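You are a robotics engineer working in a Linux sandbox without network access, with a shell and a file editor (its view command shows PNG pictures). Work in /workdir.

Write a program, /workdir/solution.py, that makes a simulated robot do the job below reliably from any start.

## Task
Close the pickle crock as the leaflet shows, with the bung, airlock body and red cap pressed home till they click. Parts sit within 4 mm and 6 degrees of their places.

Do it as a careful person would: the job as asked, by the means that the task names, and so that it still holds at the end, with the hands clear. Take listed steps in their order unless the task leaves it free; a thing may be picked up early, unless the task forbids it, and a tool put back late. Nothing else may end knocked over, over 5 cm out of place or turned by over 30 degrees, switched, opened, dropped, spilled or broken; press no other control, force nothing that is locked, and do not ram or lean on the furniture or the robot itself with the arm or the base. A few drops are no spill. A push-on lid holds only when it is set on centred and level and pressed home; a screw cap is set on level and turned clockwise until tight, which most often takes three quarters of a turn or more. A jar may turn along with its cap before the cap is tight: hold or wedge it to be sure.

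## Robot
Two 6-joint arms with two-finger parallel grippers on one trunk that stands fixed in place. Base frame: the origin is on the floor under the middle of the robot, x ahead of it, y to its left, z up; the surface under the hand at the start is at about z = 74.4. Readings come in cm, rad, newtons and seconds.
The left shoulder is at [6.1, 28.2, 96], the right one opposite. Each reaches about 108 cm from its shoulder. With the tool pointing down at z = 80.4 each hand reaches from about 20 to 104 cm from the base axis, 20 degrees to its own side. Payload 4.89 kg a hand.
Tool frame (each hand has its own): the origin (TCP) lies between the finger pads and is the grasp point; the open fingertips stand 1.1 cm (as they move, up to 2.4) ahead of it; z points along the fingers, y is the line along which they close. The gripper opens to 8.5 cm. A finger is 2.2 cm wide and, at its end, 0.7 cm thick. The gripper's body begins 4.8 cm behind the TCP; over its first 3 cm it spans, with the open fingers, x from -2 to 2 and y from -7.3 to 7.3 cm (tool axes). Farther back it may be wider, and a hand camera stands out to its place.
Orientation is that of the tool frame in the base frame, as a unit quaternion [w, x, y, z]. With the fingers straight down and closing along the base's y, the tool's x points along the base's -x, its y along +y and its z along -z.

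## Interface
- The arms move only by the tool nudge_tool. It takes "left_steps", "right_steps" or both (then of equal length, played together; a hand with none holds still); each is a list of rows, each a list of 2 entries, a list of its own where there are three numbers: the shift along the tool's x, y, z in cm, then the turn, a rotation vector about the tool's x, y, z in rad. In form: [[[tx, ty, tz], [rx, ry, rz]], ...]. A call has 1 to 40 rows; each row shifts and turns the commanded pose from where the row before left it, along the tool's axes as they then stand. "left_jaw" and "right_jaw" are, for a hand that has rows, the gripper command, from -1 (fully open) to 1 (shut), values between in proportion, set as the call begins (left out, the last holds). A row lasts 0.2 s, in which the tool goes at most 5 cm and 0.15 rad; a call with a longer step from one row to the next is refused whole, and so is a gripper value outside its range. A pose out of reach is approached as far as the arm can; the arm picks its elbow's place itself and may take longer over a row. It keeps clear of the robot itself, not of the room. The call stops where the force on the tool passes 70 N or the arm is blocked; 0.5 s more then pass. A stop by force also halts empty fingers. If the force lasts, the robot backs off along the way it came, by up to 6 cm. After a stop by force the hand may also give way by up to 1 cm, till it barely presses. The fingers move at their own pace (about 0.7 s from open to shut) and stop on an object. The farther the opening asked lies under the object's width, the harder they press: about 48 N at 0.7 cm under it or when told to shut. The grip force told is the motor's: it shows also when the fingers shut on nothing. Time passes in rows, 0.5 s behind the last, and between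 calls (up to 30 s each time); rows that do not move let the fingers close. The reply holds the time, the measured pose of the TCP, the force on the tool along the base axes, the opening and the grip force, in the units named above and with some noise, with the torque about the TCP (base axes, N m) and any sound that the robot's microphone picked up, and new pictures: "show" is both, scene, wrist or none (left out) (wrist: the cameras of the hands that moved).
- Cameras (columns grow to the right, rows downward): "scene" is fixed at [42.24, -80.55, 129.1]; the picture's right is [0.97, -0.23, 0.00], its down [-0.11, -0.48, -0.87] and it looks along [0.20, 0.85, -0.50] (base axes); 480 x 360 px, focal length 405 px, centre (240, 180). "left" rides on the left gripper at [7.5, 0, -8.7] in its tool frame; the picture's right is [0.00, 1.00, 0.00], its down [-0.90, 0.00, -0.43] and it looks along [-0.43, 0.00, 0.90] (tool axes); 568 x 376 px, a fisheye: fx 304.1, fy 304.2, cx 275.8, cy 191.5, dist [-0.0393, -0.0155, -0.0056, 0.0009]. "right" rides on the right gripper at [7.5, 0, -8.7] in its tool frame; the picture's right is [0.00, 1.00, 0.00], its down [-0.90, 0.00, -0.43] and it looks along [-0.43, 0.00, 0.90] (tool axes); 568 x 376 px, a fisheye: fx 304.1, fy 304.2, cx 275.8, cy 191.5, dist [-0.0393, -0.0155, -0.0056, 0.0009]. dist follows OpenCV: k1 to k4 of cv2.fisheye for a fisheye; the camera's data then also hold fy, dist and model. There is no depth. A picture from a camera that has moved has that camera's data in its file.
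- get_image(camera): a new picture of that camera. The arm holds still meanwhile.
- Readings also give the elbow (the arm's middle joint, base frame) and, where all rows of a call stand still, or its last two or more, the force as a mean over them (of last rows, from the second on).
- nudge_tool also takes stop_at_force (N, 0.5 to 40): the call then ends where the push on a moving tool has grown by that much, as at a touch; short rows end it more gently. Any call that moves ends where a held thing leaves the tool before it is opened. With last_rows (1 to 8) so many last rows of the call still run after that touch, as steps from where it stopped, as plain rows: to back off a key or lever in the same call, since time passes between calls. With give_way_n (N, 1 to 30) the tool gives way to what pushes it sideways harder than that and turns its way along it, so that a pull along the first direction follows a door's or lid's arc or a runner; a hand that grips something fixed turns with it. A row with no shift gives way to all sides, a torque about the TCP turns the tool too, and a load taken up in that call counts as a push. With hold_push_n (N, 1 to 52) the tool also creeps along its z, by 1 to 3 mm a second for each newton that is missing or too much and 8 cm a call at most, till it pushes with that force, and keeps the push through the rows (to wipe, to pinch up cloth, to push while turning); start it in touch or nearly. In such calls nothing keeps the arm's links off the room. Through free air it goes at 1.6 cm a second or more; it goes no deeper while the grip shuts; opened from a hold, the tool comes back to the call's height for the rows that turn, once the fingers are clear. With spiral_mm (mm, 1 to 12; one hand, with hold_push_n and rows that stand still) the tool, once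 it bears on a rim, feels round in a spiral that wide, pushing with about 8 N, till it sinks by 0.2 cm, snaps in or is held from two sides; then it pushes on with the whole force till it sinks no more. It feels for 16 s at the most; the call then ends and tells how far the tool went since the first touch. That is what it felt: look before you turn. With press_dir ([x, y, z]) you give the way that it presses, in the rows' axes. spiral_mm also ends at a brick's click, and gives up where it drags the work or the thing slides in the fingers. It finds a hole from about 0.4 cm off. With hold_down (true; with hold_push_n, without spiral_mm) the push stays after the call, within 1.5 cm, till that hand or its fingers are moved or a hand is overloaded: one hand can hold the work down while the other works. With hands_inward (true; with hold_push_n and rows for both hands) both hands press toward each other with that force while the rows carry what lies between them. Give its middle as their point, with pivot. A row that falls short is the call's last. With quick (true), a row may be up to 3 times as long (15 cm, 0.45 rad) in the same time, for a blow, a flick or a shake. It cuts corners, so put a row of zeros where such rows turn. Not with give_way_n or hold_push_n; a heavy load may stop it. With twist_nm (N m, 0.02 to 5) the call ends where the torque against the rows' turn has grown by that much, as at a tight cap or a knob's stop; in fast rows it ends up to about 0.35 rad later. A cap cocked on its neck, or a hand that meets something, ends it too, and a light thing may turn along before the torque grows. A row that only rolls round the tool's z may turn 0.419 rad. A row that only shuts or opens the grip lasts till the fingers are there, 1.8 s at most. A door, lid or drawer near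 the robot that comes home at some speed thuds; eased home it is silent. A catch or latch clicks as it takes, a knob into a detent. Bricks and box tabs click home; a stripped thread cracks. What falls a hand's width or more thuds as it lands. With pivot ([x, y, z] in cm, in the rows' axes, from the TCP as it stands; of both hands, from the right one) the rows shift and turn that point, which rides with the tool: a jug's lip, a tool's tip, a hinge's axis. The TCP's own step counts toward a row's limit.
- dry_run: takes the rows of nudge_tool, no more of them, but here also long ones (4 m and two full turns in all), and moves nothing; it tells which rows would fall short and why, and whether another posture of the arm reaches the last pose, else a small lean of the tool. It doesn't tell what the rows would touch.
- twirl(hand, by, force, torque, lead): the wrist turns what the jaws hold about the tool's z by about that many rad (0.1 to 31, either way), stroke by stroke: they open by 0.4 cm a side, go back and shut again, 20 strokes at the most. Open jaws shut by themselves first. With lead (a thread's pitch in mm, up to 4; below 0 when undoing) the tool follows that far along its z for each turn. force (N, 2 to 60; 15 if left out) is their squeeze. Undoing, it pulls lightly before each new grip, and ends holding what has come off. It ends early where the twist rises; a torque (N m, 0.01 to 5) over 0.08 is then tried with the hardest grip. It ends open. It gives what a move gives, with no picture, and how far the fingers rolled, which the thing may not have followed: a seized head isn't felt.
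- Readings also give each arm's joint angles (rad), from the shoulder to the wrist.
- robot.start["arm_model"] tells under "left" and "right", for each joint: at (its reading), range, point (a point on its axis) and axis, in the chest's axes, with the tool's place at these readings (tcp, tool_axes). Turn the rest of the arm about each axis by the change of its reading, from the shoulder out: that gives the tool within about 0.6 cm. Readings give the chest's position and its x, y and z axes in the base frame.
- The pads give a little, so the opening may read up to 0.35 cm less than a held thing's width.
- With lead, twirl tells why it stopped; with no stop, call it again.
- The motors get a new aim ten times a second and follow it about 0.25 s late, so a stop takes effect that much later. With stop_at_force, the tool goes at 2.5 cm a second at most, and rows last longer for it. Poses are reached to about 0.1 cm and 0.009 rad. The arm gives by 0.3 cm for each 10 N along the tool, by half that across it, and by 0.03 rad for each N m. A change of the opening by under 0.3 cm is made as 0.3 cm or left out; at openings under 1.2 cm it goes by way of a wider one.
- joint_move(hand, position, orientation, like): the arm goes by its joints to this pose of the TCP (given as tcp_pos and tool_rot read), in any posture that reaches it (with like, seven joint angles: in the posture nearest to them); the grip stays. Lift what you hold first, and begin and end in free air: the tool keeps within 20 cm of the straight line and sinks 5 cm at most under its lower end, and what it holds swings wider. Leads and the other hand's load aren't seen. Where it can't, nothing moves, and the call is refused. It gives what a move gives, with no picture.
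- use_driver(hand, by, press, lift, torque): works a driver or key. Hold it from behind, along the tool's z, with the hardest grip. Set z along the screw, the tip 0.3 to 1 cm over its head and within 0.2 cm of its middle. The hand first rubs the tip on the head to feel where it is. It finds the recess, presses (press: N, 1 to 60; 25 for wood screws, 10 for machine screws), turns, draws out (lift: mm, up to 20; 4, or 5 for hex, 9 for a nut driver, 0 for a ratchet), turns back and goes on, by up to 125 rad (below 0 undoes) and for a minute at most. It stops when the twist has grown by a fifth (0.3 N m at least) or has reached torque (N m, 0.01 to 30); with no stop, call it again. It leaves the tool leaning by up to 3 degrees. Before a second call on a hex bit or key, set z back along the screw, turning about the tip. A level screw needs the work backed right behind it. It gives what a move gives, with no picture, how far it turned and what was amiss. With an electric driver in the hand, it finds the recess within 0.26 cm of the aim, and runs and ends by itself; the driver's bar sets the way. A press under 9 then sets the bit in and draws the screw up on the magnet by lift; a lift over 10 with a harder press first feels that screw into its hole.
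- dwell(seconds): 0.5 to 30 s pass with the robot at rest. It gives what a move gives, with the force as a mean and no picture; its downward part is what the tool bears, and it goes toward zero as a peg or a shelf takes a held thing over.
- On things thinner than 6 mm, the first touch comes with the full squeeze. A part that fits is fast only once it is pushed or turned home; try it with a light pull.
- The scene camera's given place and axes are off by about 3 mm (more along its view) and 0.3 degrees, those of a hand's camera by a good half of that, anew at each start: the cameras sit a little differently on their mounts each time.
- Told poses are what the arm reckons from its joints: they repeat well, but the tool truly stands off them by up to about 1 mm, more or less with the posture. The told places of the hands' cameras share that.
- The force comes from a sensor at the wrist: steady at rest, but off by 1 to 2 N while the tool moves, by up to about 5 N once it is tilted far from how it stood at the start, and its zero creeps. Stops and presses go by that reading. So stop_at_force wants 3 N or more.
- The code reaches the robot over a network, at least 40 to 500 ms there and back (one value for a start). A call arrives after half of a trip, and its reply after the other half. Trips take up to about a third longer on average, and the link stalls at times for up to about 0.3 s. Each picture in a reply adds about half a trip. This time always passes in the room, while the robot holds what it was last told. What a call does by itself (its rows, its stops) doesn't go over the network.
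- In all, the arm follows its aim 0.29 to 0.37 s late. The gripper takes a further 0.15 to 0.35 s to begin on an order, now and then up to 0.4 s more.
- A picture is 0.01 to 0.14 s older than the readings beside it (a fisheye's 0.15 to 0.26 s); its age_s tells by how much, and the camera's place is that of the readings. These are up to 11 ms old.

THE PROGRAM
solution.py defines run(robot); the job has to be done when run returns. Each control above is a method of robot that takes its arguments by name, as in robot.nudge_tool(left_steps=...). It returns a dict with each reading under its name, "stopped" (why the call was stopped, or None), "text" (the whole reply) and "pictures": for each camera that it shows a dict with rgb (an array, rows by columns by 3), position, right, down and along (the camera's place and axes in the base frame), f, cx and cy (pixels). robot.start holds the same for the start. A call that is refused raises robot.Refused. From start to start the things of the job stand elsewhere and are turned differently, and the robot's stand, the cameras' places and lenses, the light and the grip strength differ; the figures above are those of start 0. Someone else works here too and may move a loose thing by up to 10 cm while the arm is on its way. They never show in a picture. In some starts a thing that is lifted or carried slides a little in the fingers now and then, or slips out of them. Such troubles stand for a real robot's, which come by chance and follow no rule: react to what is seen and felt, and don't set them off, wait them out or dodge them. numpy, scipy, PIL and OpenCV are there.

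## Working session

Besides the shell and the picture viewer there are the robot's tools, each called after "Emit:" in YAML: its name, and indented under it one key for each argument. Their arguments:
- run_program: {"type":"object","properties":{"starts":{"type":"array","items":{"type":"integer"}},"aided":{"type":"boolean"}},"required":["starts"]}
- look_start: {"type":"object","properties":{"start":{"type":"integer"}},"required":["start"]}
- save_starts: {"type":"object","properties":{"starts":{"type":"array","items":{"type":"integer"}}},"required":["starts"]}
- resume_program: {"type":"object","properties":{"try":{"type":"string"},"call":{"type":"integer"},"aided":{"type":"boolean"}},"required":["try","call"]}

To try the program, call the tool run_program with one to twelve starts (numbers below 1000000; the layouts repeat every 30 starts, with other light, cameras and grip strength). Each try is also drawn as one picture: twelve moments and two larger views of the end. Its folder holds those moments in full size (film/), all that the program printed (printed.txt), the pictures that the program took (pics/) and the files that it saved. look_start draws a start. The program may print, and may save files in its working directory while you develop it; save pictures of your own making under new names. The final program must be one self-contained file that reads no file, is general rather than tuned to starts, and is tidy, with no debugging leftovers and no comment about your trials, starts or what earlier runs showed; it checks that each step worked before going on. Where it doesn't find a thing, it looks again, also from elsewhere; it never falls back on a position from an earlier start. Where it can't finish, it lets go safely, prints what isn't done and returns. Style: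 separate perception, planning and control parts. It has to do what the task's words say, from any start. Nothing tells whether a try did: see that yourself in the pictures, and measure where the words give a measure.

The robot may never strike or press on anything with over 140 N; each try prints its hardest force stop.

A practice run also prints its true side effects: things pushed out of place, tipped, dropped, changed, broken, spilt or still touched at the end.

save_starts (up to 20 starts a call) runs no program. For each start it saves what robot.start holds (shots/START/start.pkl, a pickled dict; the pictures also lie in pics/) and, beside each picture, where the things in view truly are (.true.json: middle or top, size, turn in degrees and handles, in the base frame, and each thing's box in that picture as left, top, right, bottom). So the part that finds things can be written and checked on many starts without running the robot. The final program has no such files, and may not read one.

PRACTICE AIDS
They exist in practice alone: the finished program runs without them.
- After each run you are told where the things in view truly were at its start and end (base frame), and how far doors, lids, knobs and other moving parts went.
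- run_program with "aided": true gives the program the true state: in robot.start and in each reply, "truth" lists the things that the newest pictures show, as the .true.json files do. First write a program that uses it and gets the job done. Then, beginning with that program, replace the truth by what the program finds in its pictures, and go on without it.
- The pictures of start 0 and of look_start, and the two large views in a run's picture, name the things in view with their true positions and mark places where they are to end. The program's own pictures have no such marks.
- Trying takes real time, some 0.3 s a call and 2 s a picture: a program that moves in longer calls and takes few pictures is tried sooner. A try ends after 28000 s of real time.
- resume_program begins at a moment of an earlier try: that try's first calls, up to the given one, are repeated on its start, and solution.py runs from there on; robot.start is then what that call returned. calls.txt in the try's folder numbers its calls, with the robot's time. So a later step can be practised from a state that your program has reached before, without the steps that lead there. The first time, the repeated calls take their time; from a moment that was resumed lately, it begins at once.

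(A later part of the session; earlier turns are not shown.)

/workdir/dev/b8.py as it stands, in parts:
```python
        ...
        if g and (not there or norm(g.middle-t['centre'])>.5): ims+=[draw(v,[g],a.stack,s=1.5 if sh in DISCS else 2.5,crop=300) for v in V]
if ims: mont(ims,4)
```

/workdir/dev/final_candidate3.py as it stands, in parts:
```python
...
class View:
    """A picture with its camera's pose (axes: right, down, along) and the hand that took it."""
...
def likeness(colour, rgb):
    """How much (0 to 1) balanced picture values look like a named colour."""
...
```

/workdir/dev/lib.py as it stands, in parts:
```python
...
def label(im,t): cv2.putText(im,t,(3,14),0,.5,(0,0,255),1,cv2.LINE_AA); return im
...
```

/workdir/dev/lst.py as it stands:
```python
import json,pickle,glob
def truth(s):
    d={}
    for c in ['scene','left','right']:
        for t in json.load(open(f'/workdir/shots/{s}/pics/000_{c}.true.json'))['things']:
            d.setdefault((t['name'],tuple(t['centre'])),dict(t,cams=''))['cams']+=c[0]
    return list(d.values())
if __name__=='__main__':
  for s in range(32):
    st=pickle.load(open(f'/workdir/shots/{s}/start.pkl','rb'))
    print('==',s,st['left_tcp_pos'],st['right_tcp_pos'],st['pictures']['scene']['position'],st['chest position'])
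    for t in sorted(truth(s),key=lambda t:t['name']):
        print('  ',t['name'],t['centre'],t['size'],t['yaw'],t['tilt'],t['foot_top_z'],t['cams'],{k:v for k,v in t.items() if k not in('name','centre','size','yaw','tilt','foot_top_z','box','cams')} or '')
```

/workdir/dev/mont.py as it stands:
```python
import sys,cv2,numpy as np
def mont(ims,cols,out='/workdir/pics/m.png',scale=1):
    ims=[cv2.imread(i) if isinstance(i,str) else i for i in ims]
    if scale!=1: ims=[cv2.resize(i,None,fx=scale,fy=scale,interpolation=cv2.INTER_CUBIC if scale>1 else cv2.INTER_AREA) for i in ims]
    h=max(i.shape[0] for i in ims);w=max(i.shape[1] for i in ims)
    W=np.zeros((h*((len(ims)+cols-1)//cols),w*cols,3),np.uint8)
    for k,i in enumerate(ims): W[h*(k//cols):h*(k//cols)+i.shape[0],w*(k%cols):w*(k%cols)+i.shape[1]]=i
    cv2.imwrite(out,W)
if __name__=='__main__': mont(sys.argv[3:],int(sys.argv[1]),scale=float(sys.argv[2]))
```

View /workdir/pics/m.png

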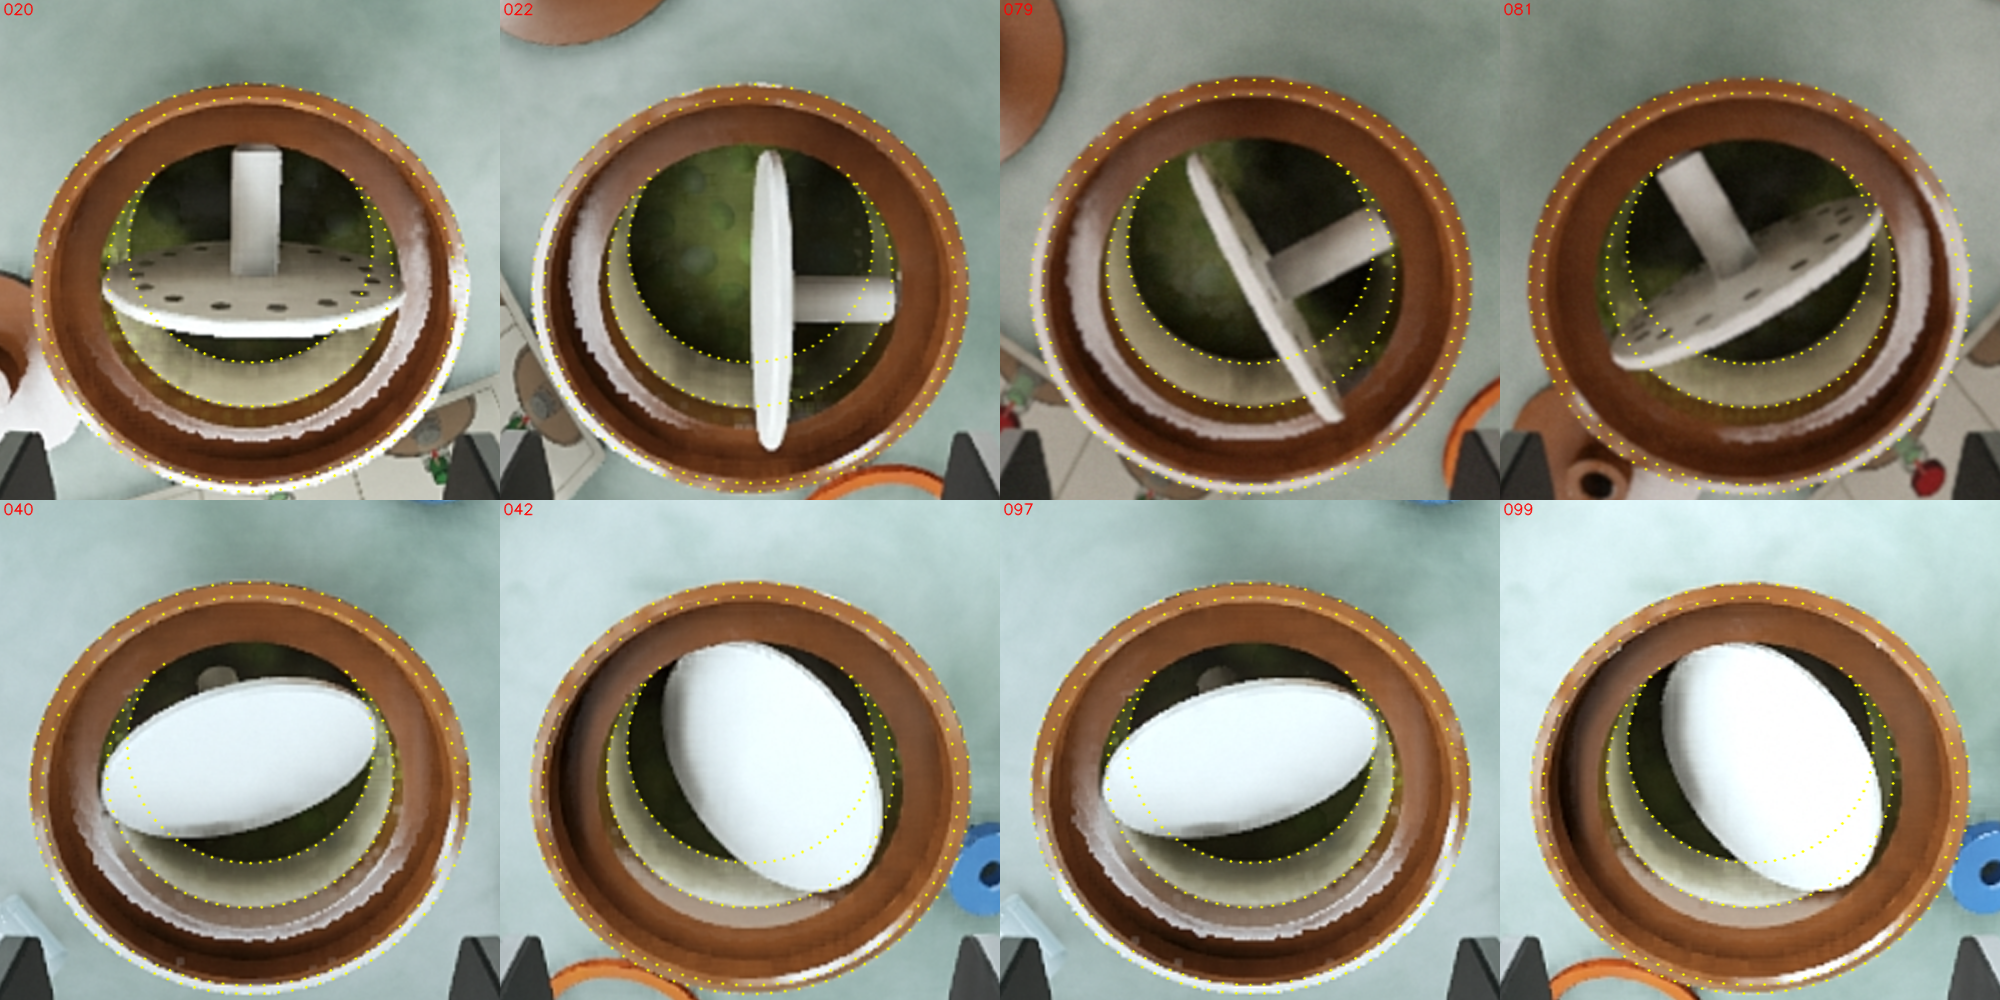

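Emit:
run_program:
  starts: [900010,900011,900012,900013,900014,900015,900016,900017,900018,900019]

```text
start 900010: the program ran to its end; ended at 475 s after 197 calls; force stops 0; side effects: none; picture: runs/045_start900010/film.png
truly, at the start (base frame, cm): pickle crock middle [63.0, 14.2, 80.4], turned 108.0 degrees; brine plate middle [71.3, 33.1, 75.6], turned 92.0 degrees; crock weight middle [76.7, 49.5, 73.9], turned 62.0 degrees; crock weight middle [52.3, 42.5, 73.9], turned 161.0 degrees; crock gasket middle [87.0, 36.3, 73.5], turned -80.0 degrees; crock lid middle [85.8, 17.5, 74.5], turned 177.0 degrees; airlock float middle [72.1, 4.3, 74.7], turned 36.0 degrees; rubber bung middle [87.7, 0.5, 74.3], turned 18.0 degrees; airlock body middle [82.4, -23.9, 74.8], turned -164.0 degrees; airlock cap middle [100.7, -0.9, 73.8], turned -72.0 degrees; airlock holder middle [87.4, -13.6, 74.3], turned -78.0 degrees
truly, at the end (base frame, cm): pickle crock middle [63.0, 14.2, 80.4], turned 108.0 degrees; crock lid middle [62.9, 14.2, 88.4], turned 178.0 degrees; airlock float middle [62.8, 14.2, 94.0], turned -23.0 degrees; rubber bung middle [62.9, 14.2, 89.9], turned 19.0 degrees; airlock body middle [62.9, 14.2, 92.8], turned -119.0 degrees; airlock cap middle [62.9, 14.2, 96.2], turned -58.0 degrees
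Looking again: the bung is no longer where it was seen.
The crock is closed.

start 900011: the program ran to its end; ended at 529 s after 214 calls; force stops 0; side effects: none; picture: runs/045_start900011/film.png
truly, at the start (base frame, cm): pickle crock middle [57.2, 0.2, 80.6], turned -23.0 degrees; brine plate middle [65.6, 16.9, 75.8], turned 140.0 degrees; crock weight middle [90.4, 27.7, 74.1], turned -2.0 degrees; crock weight middle [81.4, 31.3, 74.1], turned 129.0 degrees; crock gasket middle [84.6, 10.8, 73.7], turned -102.0 degrees; crock lid middle [81.1, -27.5, 74.7], turned -3.0 degrees; airlock float middle [71.6, -4.8, 74.9], turned 23.0 degrees; rubber bung middle [84.8, -4.7, 74.5], turned 74.0 degrees; airlock body middle [60.9, -24.9, 75.0], turned -85.0 degrees; airlock cap middle [69.0, -13.3, 74.0], turned 131.0 degrees; airlock holder middle [66.3, -34.6, 74.5], turned -103.0 degrees
truly, at the end (base frame, cm): pickle crock middle [57.2, 0.2, 80.6], turned -23.0 degrees; crock lid middle [57.2, 0.2, 88.6], turned 27.0 degrees; airlock float middle [57.2, 0.2, 94.2], turned 22.0 degrees; rubber bung middle [57.2, 0.2, 90.1], turned 84.0 degrees; airlock body middle [57.2, 0.2, 93.0], turned -136.0 degrees; airlock cap middle [57.2, 0.2, 96.4], turned 146.0 degrees
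Looking again: the weight slipped out of the fingers.
Looking again: the lid slipped out of the fingers.
Looking again: the fingers did not get hold of the float.
The crock is closed.

start 900012: the program ran to its end; ended at 666 s after 256 calls; force stops 0; side effects: none; picture: runs/045_start900012/film.png
truly, at the start (base frame, cm): pickle crock middle [83.5, -18.2, 80.7], turned 78.0 degrees; brine plate middle [51.9, 11.3, 75.9], turned 36.0 degrees; crock weight middle [78.4, 18.7, 74.3], turned 166.0 degrees; crock weight middle [94.9, 13.8, 74.3], turned -125.0 degrees; crock gasket middle [78.9, 1.8, 73.9], turned -81.0 degrees; crock lid middle [81.5, -35.1, 74.9], turned -106.0 degrees; airlock float middle [70.5, -22.5, 75.0], turned -68.0 degrees; rubber bung middle [56.2, -25.8, 74.7], turned -177.0 degrees; airlock body middle [70.3, -12.2, 75.2], turned -45.0 degrees; airlock cap middle [44.2, -37.1, 74.1], turned 156.0 degrees; airlock holder middle [66.7, -44.3, 74.6], turned -105.0 degrees
truly, at the end (base frame, cm): pickle crock middle [83.5, -18.2, 80.7], turned 78.0 degrees; crock lid middle [83.6, -18.2, 88.8], turned -90.0 degrees; airlock float middle [83.7, -18.2, 94.3], turned -115.0 degrees; rubber bung middle [83.6, -18.2, 90.3], turned -162.0 degrees; airlock body middle [83.6, -18.2, 93.1], turned -150.0 degrees; airlock cap middle [83.6, -18.2, 96.6], turned -178.0 degrees
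Looking again: the brine plate slipped out of the fingers.
Looking again: the red cap is no longer where it was seen.
The crock is closed.

start 900013: the program ran to its end; ended at 553 s after 220 calls; force stops 0; side effects: none; picture: runs/045_start900013/film.png
truly, at the start (base frame, cm): pickle crock middle [55.3, 5.0, 81.1], turned -25.0 degrees; brine plate middle [64.7, 25.3, 76.3], turned -172.0 degrees; crock weight middle [72.3, 8.1, 74.7], turned 2.0 degrees; crock weight middle [94.9, 34.8, 74.7], turned 28.0 degrees; crock gasket middle [84.9, 19.7, 74.3], turned 164.0 degrees; crock lid middle [84.7, -0.1, 75.3], turned 150.0 degrees; airlock float middle [58.0, -32.1, 75.4], turned -130.0 degrees; rubber bung middle [58.9, -22.7, 75.1], turned 44.0 degrees; airlock body middle [59.9, -14.5, 75.6], turned -52.0 degrees; airlock cap middle [80.6, -17.0, 74.5], turned -27.0 degrees; airlock holder middle [66.8, -25.0, 75.0], turned -102.0 degrees
truly, at the end (base frame, cm): pickle crock middle [55.3, 5.0, 81.1], turned -25.0 degrees; crock gasket middle [55.3, 5.1, 87.3], turned 149.0 degrees; crock lid middle [55.3, 5.0, 89.2], turned 135.0 degrees; airlock float middle [55.3, 4.9, 94.7], turned -103.0 degrees; rubber bung middle [55.3, 5.0, 90.7], turned 29.0 degrees; airlock body middle [55.3, 5.0, 93.5], turned 164.0 degrees; airlock cap middle [55.3, 5.0, 97.0], turned -12.0 degrees
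Looking again: the weight slipped out of the fingers.
Looking again: the weight is no longer where it was seen.
The crock is closed.

start 900014: the program ran to its end; ended at 490 s after 209 calls; force stops 0; side effects: none; picture: runs/045_start900014/film.png
truly, at the start (base frame, cm): pickle crock middle [53.1, 4.3, 80.3], turned -65.0 degrees; brine plate middle [61.4, 25.5, 75.5], turned -25.0 degrees; crock weight middle [57.3, 39.5, 73.9], turned -102.0 degrees; crock weight middle [68.2, 40.4, 73.9], turned -48.0 degrees; crock gasket middle [82.0, 17.1, 73.5], turned -70.0 degrees; crock lid middle [88.6, -18.3, 74.5], turned -170.0 degrees; airlock float middle [65.3, -15.1, 74.6], turned -87.0 degrees; rubber bung middle [91.7, 1.1, 74.3], turned -101.0 degrees; airlock body middle [78.7, 4.8, 74.8], turned 101.0 degrees; airlock cap middle [70.4, -7.9, 73.7], turned -32.0 degrees; airlock holder middle [77.2, -24.3, 74.2], turned -81.0 degrees
truly, at the end (base frame, cm): pickle crock middle [53.1, 4.3, 80.3], turned -65.0 degrees; brine plate middle [53.2, 4.2, 83.0], turned -54.0 degrees; crock weight middle [53.3, 4.2, 81.9], turned -147.0 degrees; crock weight middle [53.2, 4.3, 83.6], turned -93.0 degrees; crock gasket middle [53.1, 4.5, 86.5], turned -85.0 degrees; crock lid middle [53.2, 4.3, 88.4], turned -140.0 degrees; airlock float middle [53.3, 4.2, 93.9], turned -69.0 degrees; rubber bung middle [53.2, 4.3, 89.9], turned -115.0 degrees; airlock body middle [53.2, 4.3, 92.7], turned 14.0 degrees; airlock cap middle [53.2, 4.3, 96.2], turned -16.0 degrees
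Looking again: the brine plate is no longer where it was seen.
The crock is closed.

start 900015: the program ran to its end; ended at 412 s after 168 calls; force stops 0; side effects: none; picture: runs/045_start900015/film.png
truly, at the start (base frame, cm): pickle crock middle [70.1, -23.1, 81.3], turned -99.0 degrees; brine plate middle [57.8, -2.6, 76.5], turned 159.0 degrees; crock weight middle [63.6, 14.9, 74.8], turned -147.0 degrees; crock weight middle [78.0, 7.0, 74.8], turned 88.0 degrees; crock gasket middle [84.3, -7.8, 74.4], turned -99.0 degrees; crock lid middle [78.0, -45.6, 75.4], turned -94.0 degrees; airlock float middle [56.8, -32.7, 75.6], turned 8.0 degrees; rubber bung middle [49.6, -22.4, 75.2], turned -118.0 degrees; airlock body middle [48.0, -32.1, 75.7], turned -168.0 degrees; airlock cap middle [36.2, -39.0, 74.7], turned 115.0 degrees; airlock holder middle [63.0, -53.8, 75.2], turned -103.0 degrees
truly, at the end (base frame, cm): pickle crock middle [70.1, -23.1, 81.3], turned -99.0 degrees; brine plate middle [70.2, -23.1, 84.0], turned 129.0 degrees; crock weight middle [70.1, -23.0, 84.5], turned -175.0 degrees; crock weight middle [70.1, -23.2, 82.8], turned 58.0 degrees; crock gasket middle [70.2, -23.0, 87.4], turned -98.0 degrees; crock lid middle [70.2, -23.2, 89.3], turned -79.0 degrees; airlock float middle [70.2, -23.1, 94.9], turned 8.0 degrees; rubber bung middle [70.2, -23.2, 90.8], turned -134.0 degrees; airlock body middle [70.2, -23.2, 93.7], turned -167.0 degrees; airlock cap middle [70.2, -23.2, 97.1], turned 130.0 degrees
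The crock is closed.

start 900016: the program ran to its end; ended at 393 s after 181 calls; force stops 0; side effects: none; picture: runs/045_start900016/film.png
truly, at the start (base frame, cm): pickle crock middle [61.5, 8.4, 80.9], turned -115.0 degrees; brine plate middle [83.2, 5.2, 76.1], turned -90.0 degrees; crock weight middle [63.1, 31.6, 74.4], turned -51.0 degrees; crock weight middle [90.2, 31.5, 74.4], turned 77.0 degrees; crock gasket middle [84.1, 19.9, 74.0], turned -97.0 degrees; crock lid middle [74.1, -12.5, 75.0], turned -8.0 degrees; airlock float middle [51.4, -7.4, 75.2], turned 145.0 degrees; rubber bung middle [40.0, -19.3, 74.8], turned 15.0 degrees; airlock body middle [57.1, -27.7, 75.3], turned -49.0 degrees; airlock cap middle [60.3, -10.3, 74.3], turned -54.0 degrees; airlock holder middle [68.2, -29.5, 74.8], turned -96.0 degrees
truly, at the end (base frame, cm): pickle crock middle [61.5, 8.4, 80.9], turned -115.0 degrees; crock lid middle [61.5, 8.3, 88.9], turned 7.0 degrees; airlock float middle [61.6, 8.2, 94.5], turned 146.0 degrees; rubber bung middle [61.5, 8.3, 90.4], turned 29.0 degrees; airlock body middle [61.5, 8.3, 93.3], turned -136.0 degrees; airlock cap middle [61.5, 8.3, 96.7], turned -39.0 degrees
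Looking again: the fingers did not get hold of the red cap.
The crock is closed.

start 900017: the program ran to its end; ended at 431 s after 203 calls; force stops 0; side effects: none; picture: runs/045_start900017/film.png
truly, at the start (base frame, cm): pickle crock middle [63.4, -0.7, 81.6], turned 170.0 degrees; brine plate middle [54.2, 21.6, 76.8], turned 55.0 degrees; crock weight middle [83.7, 18.3, 75.1], turned 14.0 degrees; crock weight middle [82.5, 30.0, 75.1], turned 54.0 degrees; crock gasket middle [79.7, -1.6, 74.7], turned 84.0 degrees; crock lid middle [70.1, -23.8, 75.7], turned -95.0 degrees; airlock float middle [62.6, -11.9, 75.9], turned 98.0 degrees; rubber bung middle [45.7, -24.4, 75.5], turned -16.0 degrees; airlock body middle [84.6, -16.5, 76.0], turned -24.0 degrees; airlock cap middle [80.5, -34.3, 75.0], turned -164.0 degrees; airlock holder middle [64.4, -41.2, 75.5], turned -98.0 degrees
truly, at the end (base frame, cm): pickle crock middle [63.4, -0.7, 81.6], turned 170.0 degrees; brine plate middle [63.5, -0.7, 84.3], turned 40.0 degrees; crock weight middle [63.5, -0.8, 83.1], turned -15.0 degrees; crock weight middle [63.5, -0.8, 84.8], turned 24.0 degrees; crock gasket middle [63.4, -0.6, 87.7], turned 84.0 degrees; crock lid middle [63.5, -0.7, 89.6], turned -65.0 degrees; airlock float middle [63.6, -0.7, 95.2], turned 110.0 degrees; rubber bung middle [63.5, -0.7, 91.1], turned 15.0 degrees; airlock body middle [63.5, -0.7, 94.0], turned -135.0 degrees; airlock cap middle [63.5, -0.7, 97.4], turned -135.0 degrees
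The crock is closed.

start 900018: the program ran to its end; ended at 435 s after 185 calls; force stops 0; side effects: none; picture: runs/045_start900018/film.png
truly, at the start (base frame, cm): pickle crock middle [74.2, 13.8, 81.8], turned 97.0 degrees; brine plate middle [52.4, 15.6, 77.0], turned -75.0 degrees; crock weight middle [62.8, 55.9, 75.3], turned 113.0 degrees; crock weight middle [57.3, 36.4, 75.3], turned 1.0 degrees; crock gasket middle [71.5, 40.1, 74.9], turned -6.0 degrees; crock lid middle [83.5, -1.2, 75.9], turned -81.0 degrees; airlock float middle [65.3, -17.3, 76.1], turned 11.0 degrees; rubber bung middle [61.9, 18.1, 75.7], turned 21.0 degrees; airlock body middle [88.0, -15.3, 76.2], turned -10.0 degrees; airlock cap middle [52.6, -1.7, 75.2], turned 31.0 degrees; airlock holder middle [75.6, -15.6, 75.7], turned -81.0 degrees
truly, at the end (base frame, cm): pickle crock middle [74.2, 13.8, 81.8], turned 97.0 degrees; crock gasket middle [74.2, 13.7, 87.9], turned -21.0 degrees; crock lid middle [74.3, 13.9, 89.8], turned -81.0 degrees; airlock float middle [74.3, 13.8, 95.4], turned 29.0 degrees; rubber bung middle [74.3, 13.9, 91.3], turned 65.0 degrees; airlock body middle [74.3, 13.9, 94.2], turned -135.0 degrees; airlock cap middle [74.3, 13.9, 97.6], turned 46.0 degrees
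The crock is closed.

start 900019: the program ran to its end; ended at 519 s after 187 calls; force stops 0; side effects: none; picture: runs/045_start900019/film.png
truly, at the start (base frame, cm): pickle crock middle [80.6, -2.8, 80.8], turned -93.0 degrees; brine plate middle [75.0, 18.0, 76.0], turned -144.0 degrees; crock weight middle [52.3, 17.3, 74.3], turned 6.0 degrees; crock weight middle [75.2, 35.1, 74.3], turned -101.0 degrees; crock gasket middle [91.8, 14.5, 73.9], turned -11.0 degrees; crock lid middle [94.4, -22.7, 74.9], turned -91.0 degrees; airlock float middle [53.2, -17.2, 75.1], turned 58.0 degrees; rubber bung middle [60.3, -9.1, 74.7], turned -136.0 degrees; airlock body middle [61.1, -17.9, 75.2], turned -167.0 degrees; airlock cap middle [75.6, -19.1, 74.2], turned -27.0 degrees; airlock holder middle [80.5, -33.9, 74.7], turned -90.0 degrees
truly, at the end (base frame, cm): pickle crock middle [80.7, -2.8, 80.8], turned -93.0 degrees; brine plate middle [80.6, -2.8, 83.5], turned -40.0 degrees; crock weight middle [80.6, -2.7, 82.3], turned 5.0 degrees; crock weight middle [80.6, -2.7, 84.0], turned -116.0 degrees; crock gasket middle [80.7, -2.7, 86.9], turned -12.0 degrees; crock lid middle [80.8, -2.9, 88.8], turned -76.0 degrees; airlock float middle [80.7, -2.9, 94.4], turned 59.0 degrees; rubber bung middle [80.8, -2.9, 90.3], turned -167.0 degrees; airlock body middle [80.8, -2.9, 93.2], turned -152.0 degrees; airlock cap middle [80.8, -2.9, 96.6], turned -28.0 degrees
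Looking again: the brine plate does not sit right.
Looking again: the fingers did not get hold of the gasket.
The crock is closed.
```

```bash
cd /workdir && sed -i "s/ims+=\[label(a,d\[-6:\]).*/ims+=[label(a,d[-6:])]/; s/mont(ims,4)/mont(ims,5)/" dev/inside.py && RUN='04[45]' dev/py inside.py 2>&1 | tail -3
```

```text
(no output)
```

View /workdir/pics/m.png

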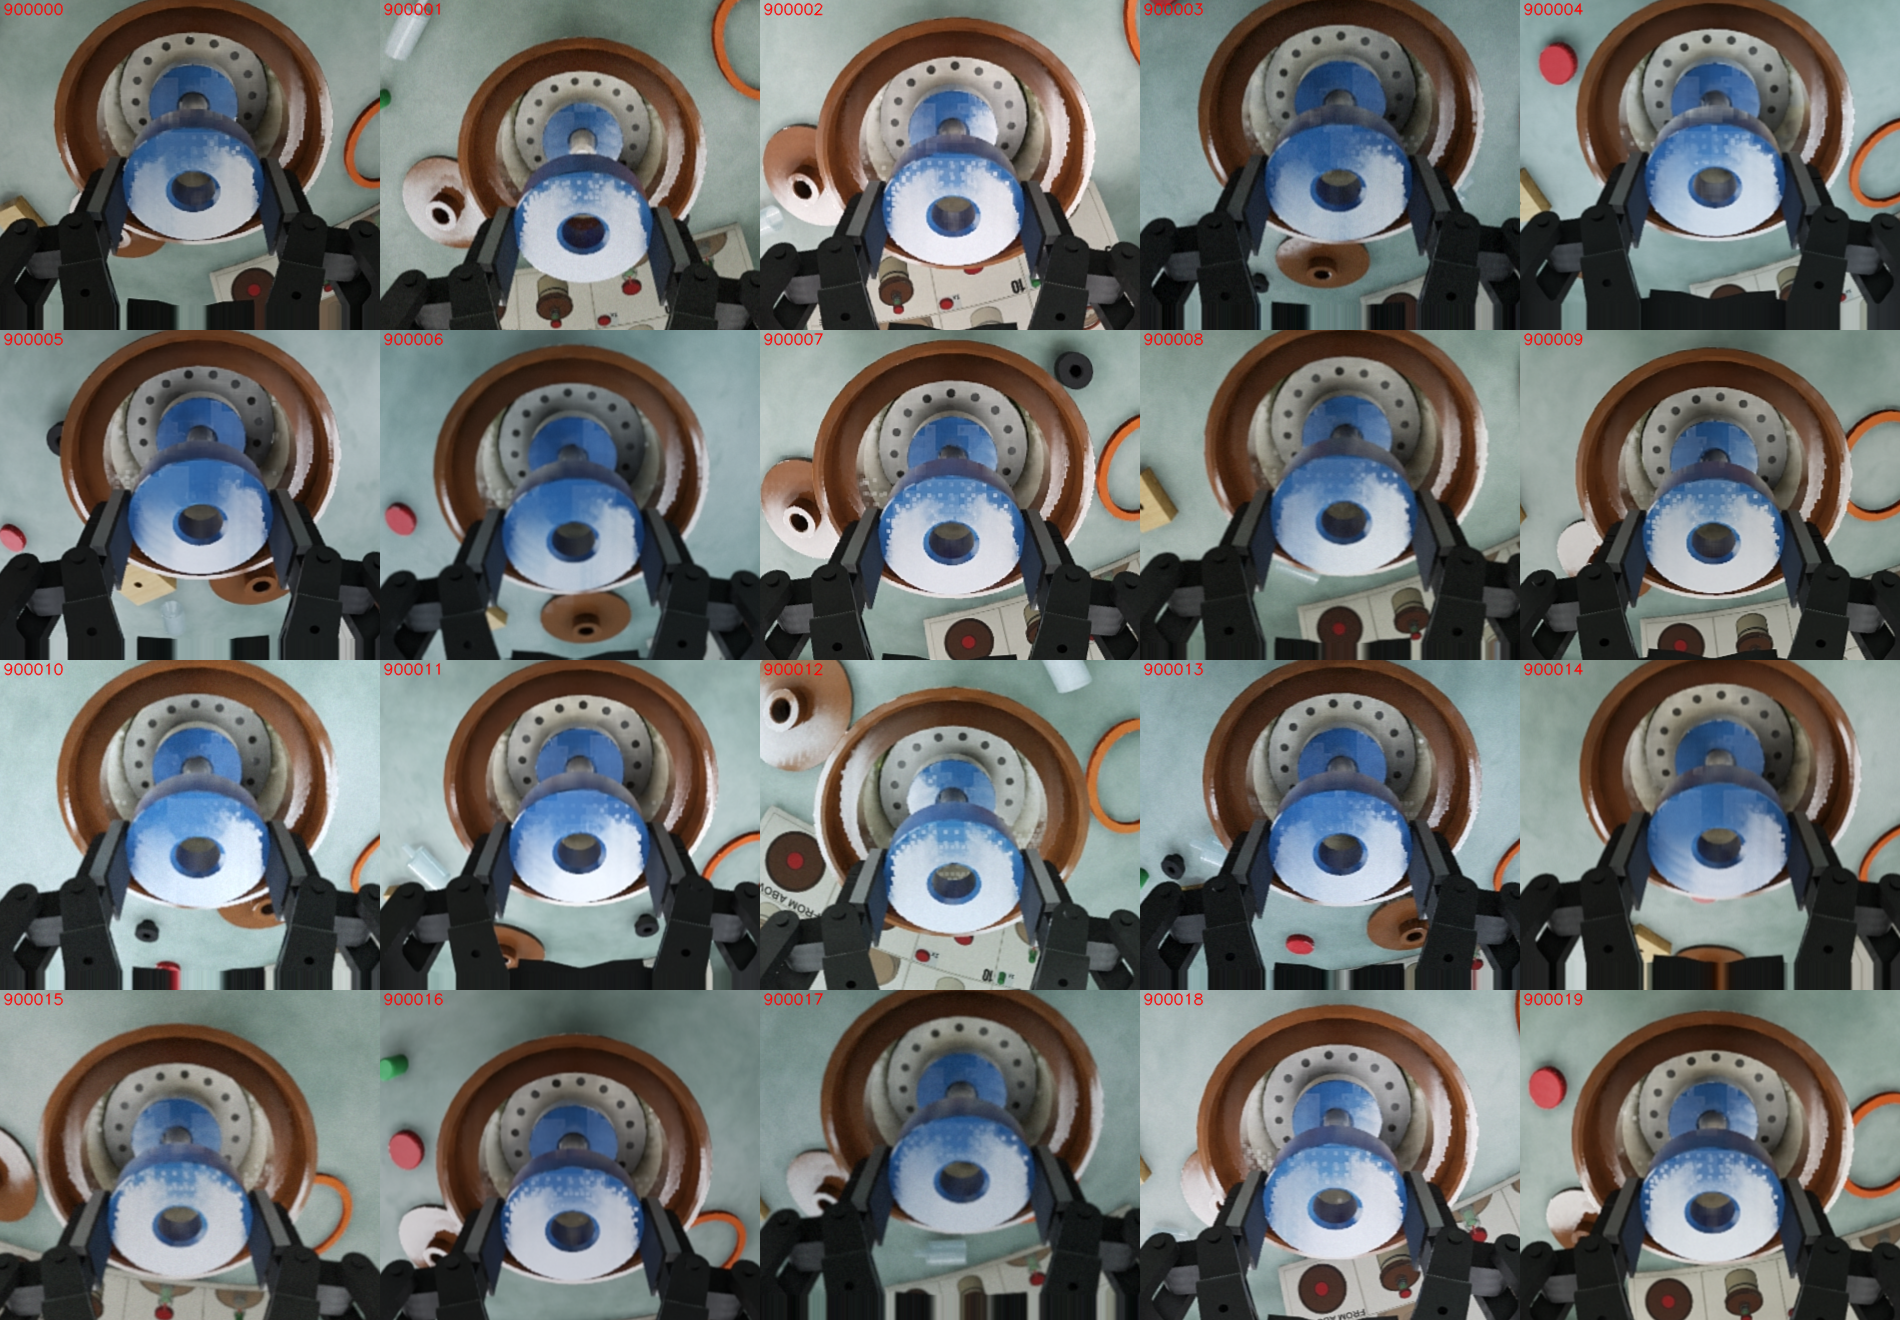

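```bash
cd /workdir && cat > dev/inside.py <<'E'
from lib import *
import os
ims=[]
def blob(v,c):
    n,lab,st,cen=cv2.connectedComponentsWithStats((likeness(c,v.colours)>.5).astype(np.uint8))
    if n<2: return 0,None
    k=1+st[1:,4].argmax(); return st[k,4],tuple(cen[k].tolist())
for d in sorted(glob.glob('/workdir/runs/'+os.environ['RUN']+'_*')):
    fs=sorted([f for f in glob.glob(d+'/pics/*.png') if 'scene' not in f],key=lambda f:int(f.split('/')[-1].split('_')[0]))
    for f in fs:
        im=cv2.imread(f); v=View({'rgb':im[...,::-1].copy()},None); a,c=blob(v,'blue')
        if a>1200 and abs(c[0]-276)>40: A=cv2.getRectSubPix(im,(300,300),(c[0],c[1]+15))
    B=cv2.imread(fs[-2])[40:340,186:366]
    ims.append(label(np.hstack([A,B]),d[-6:]))
mont(ims,4)
E
RUN='04[45]' dev/py inside.py 2>&1 | tail -3
```

```text
(no output)
```

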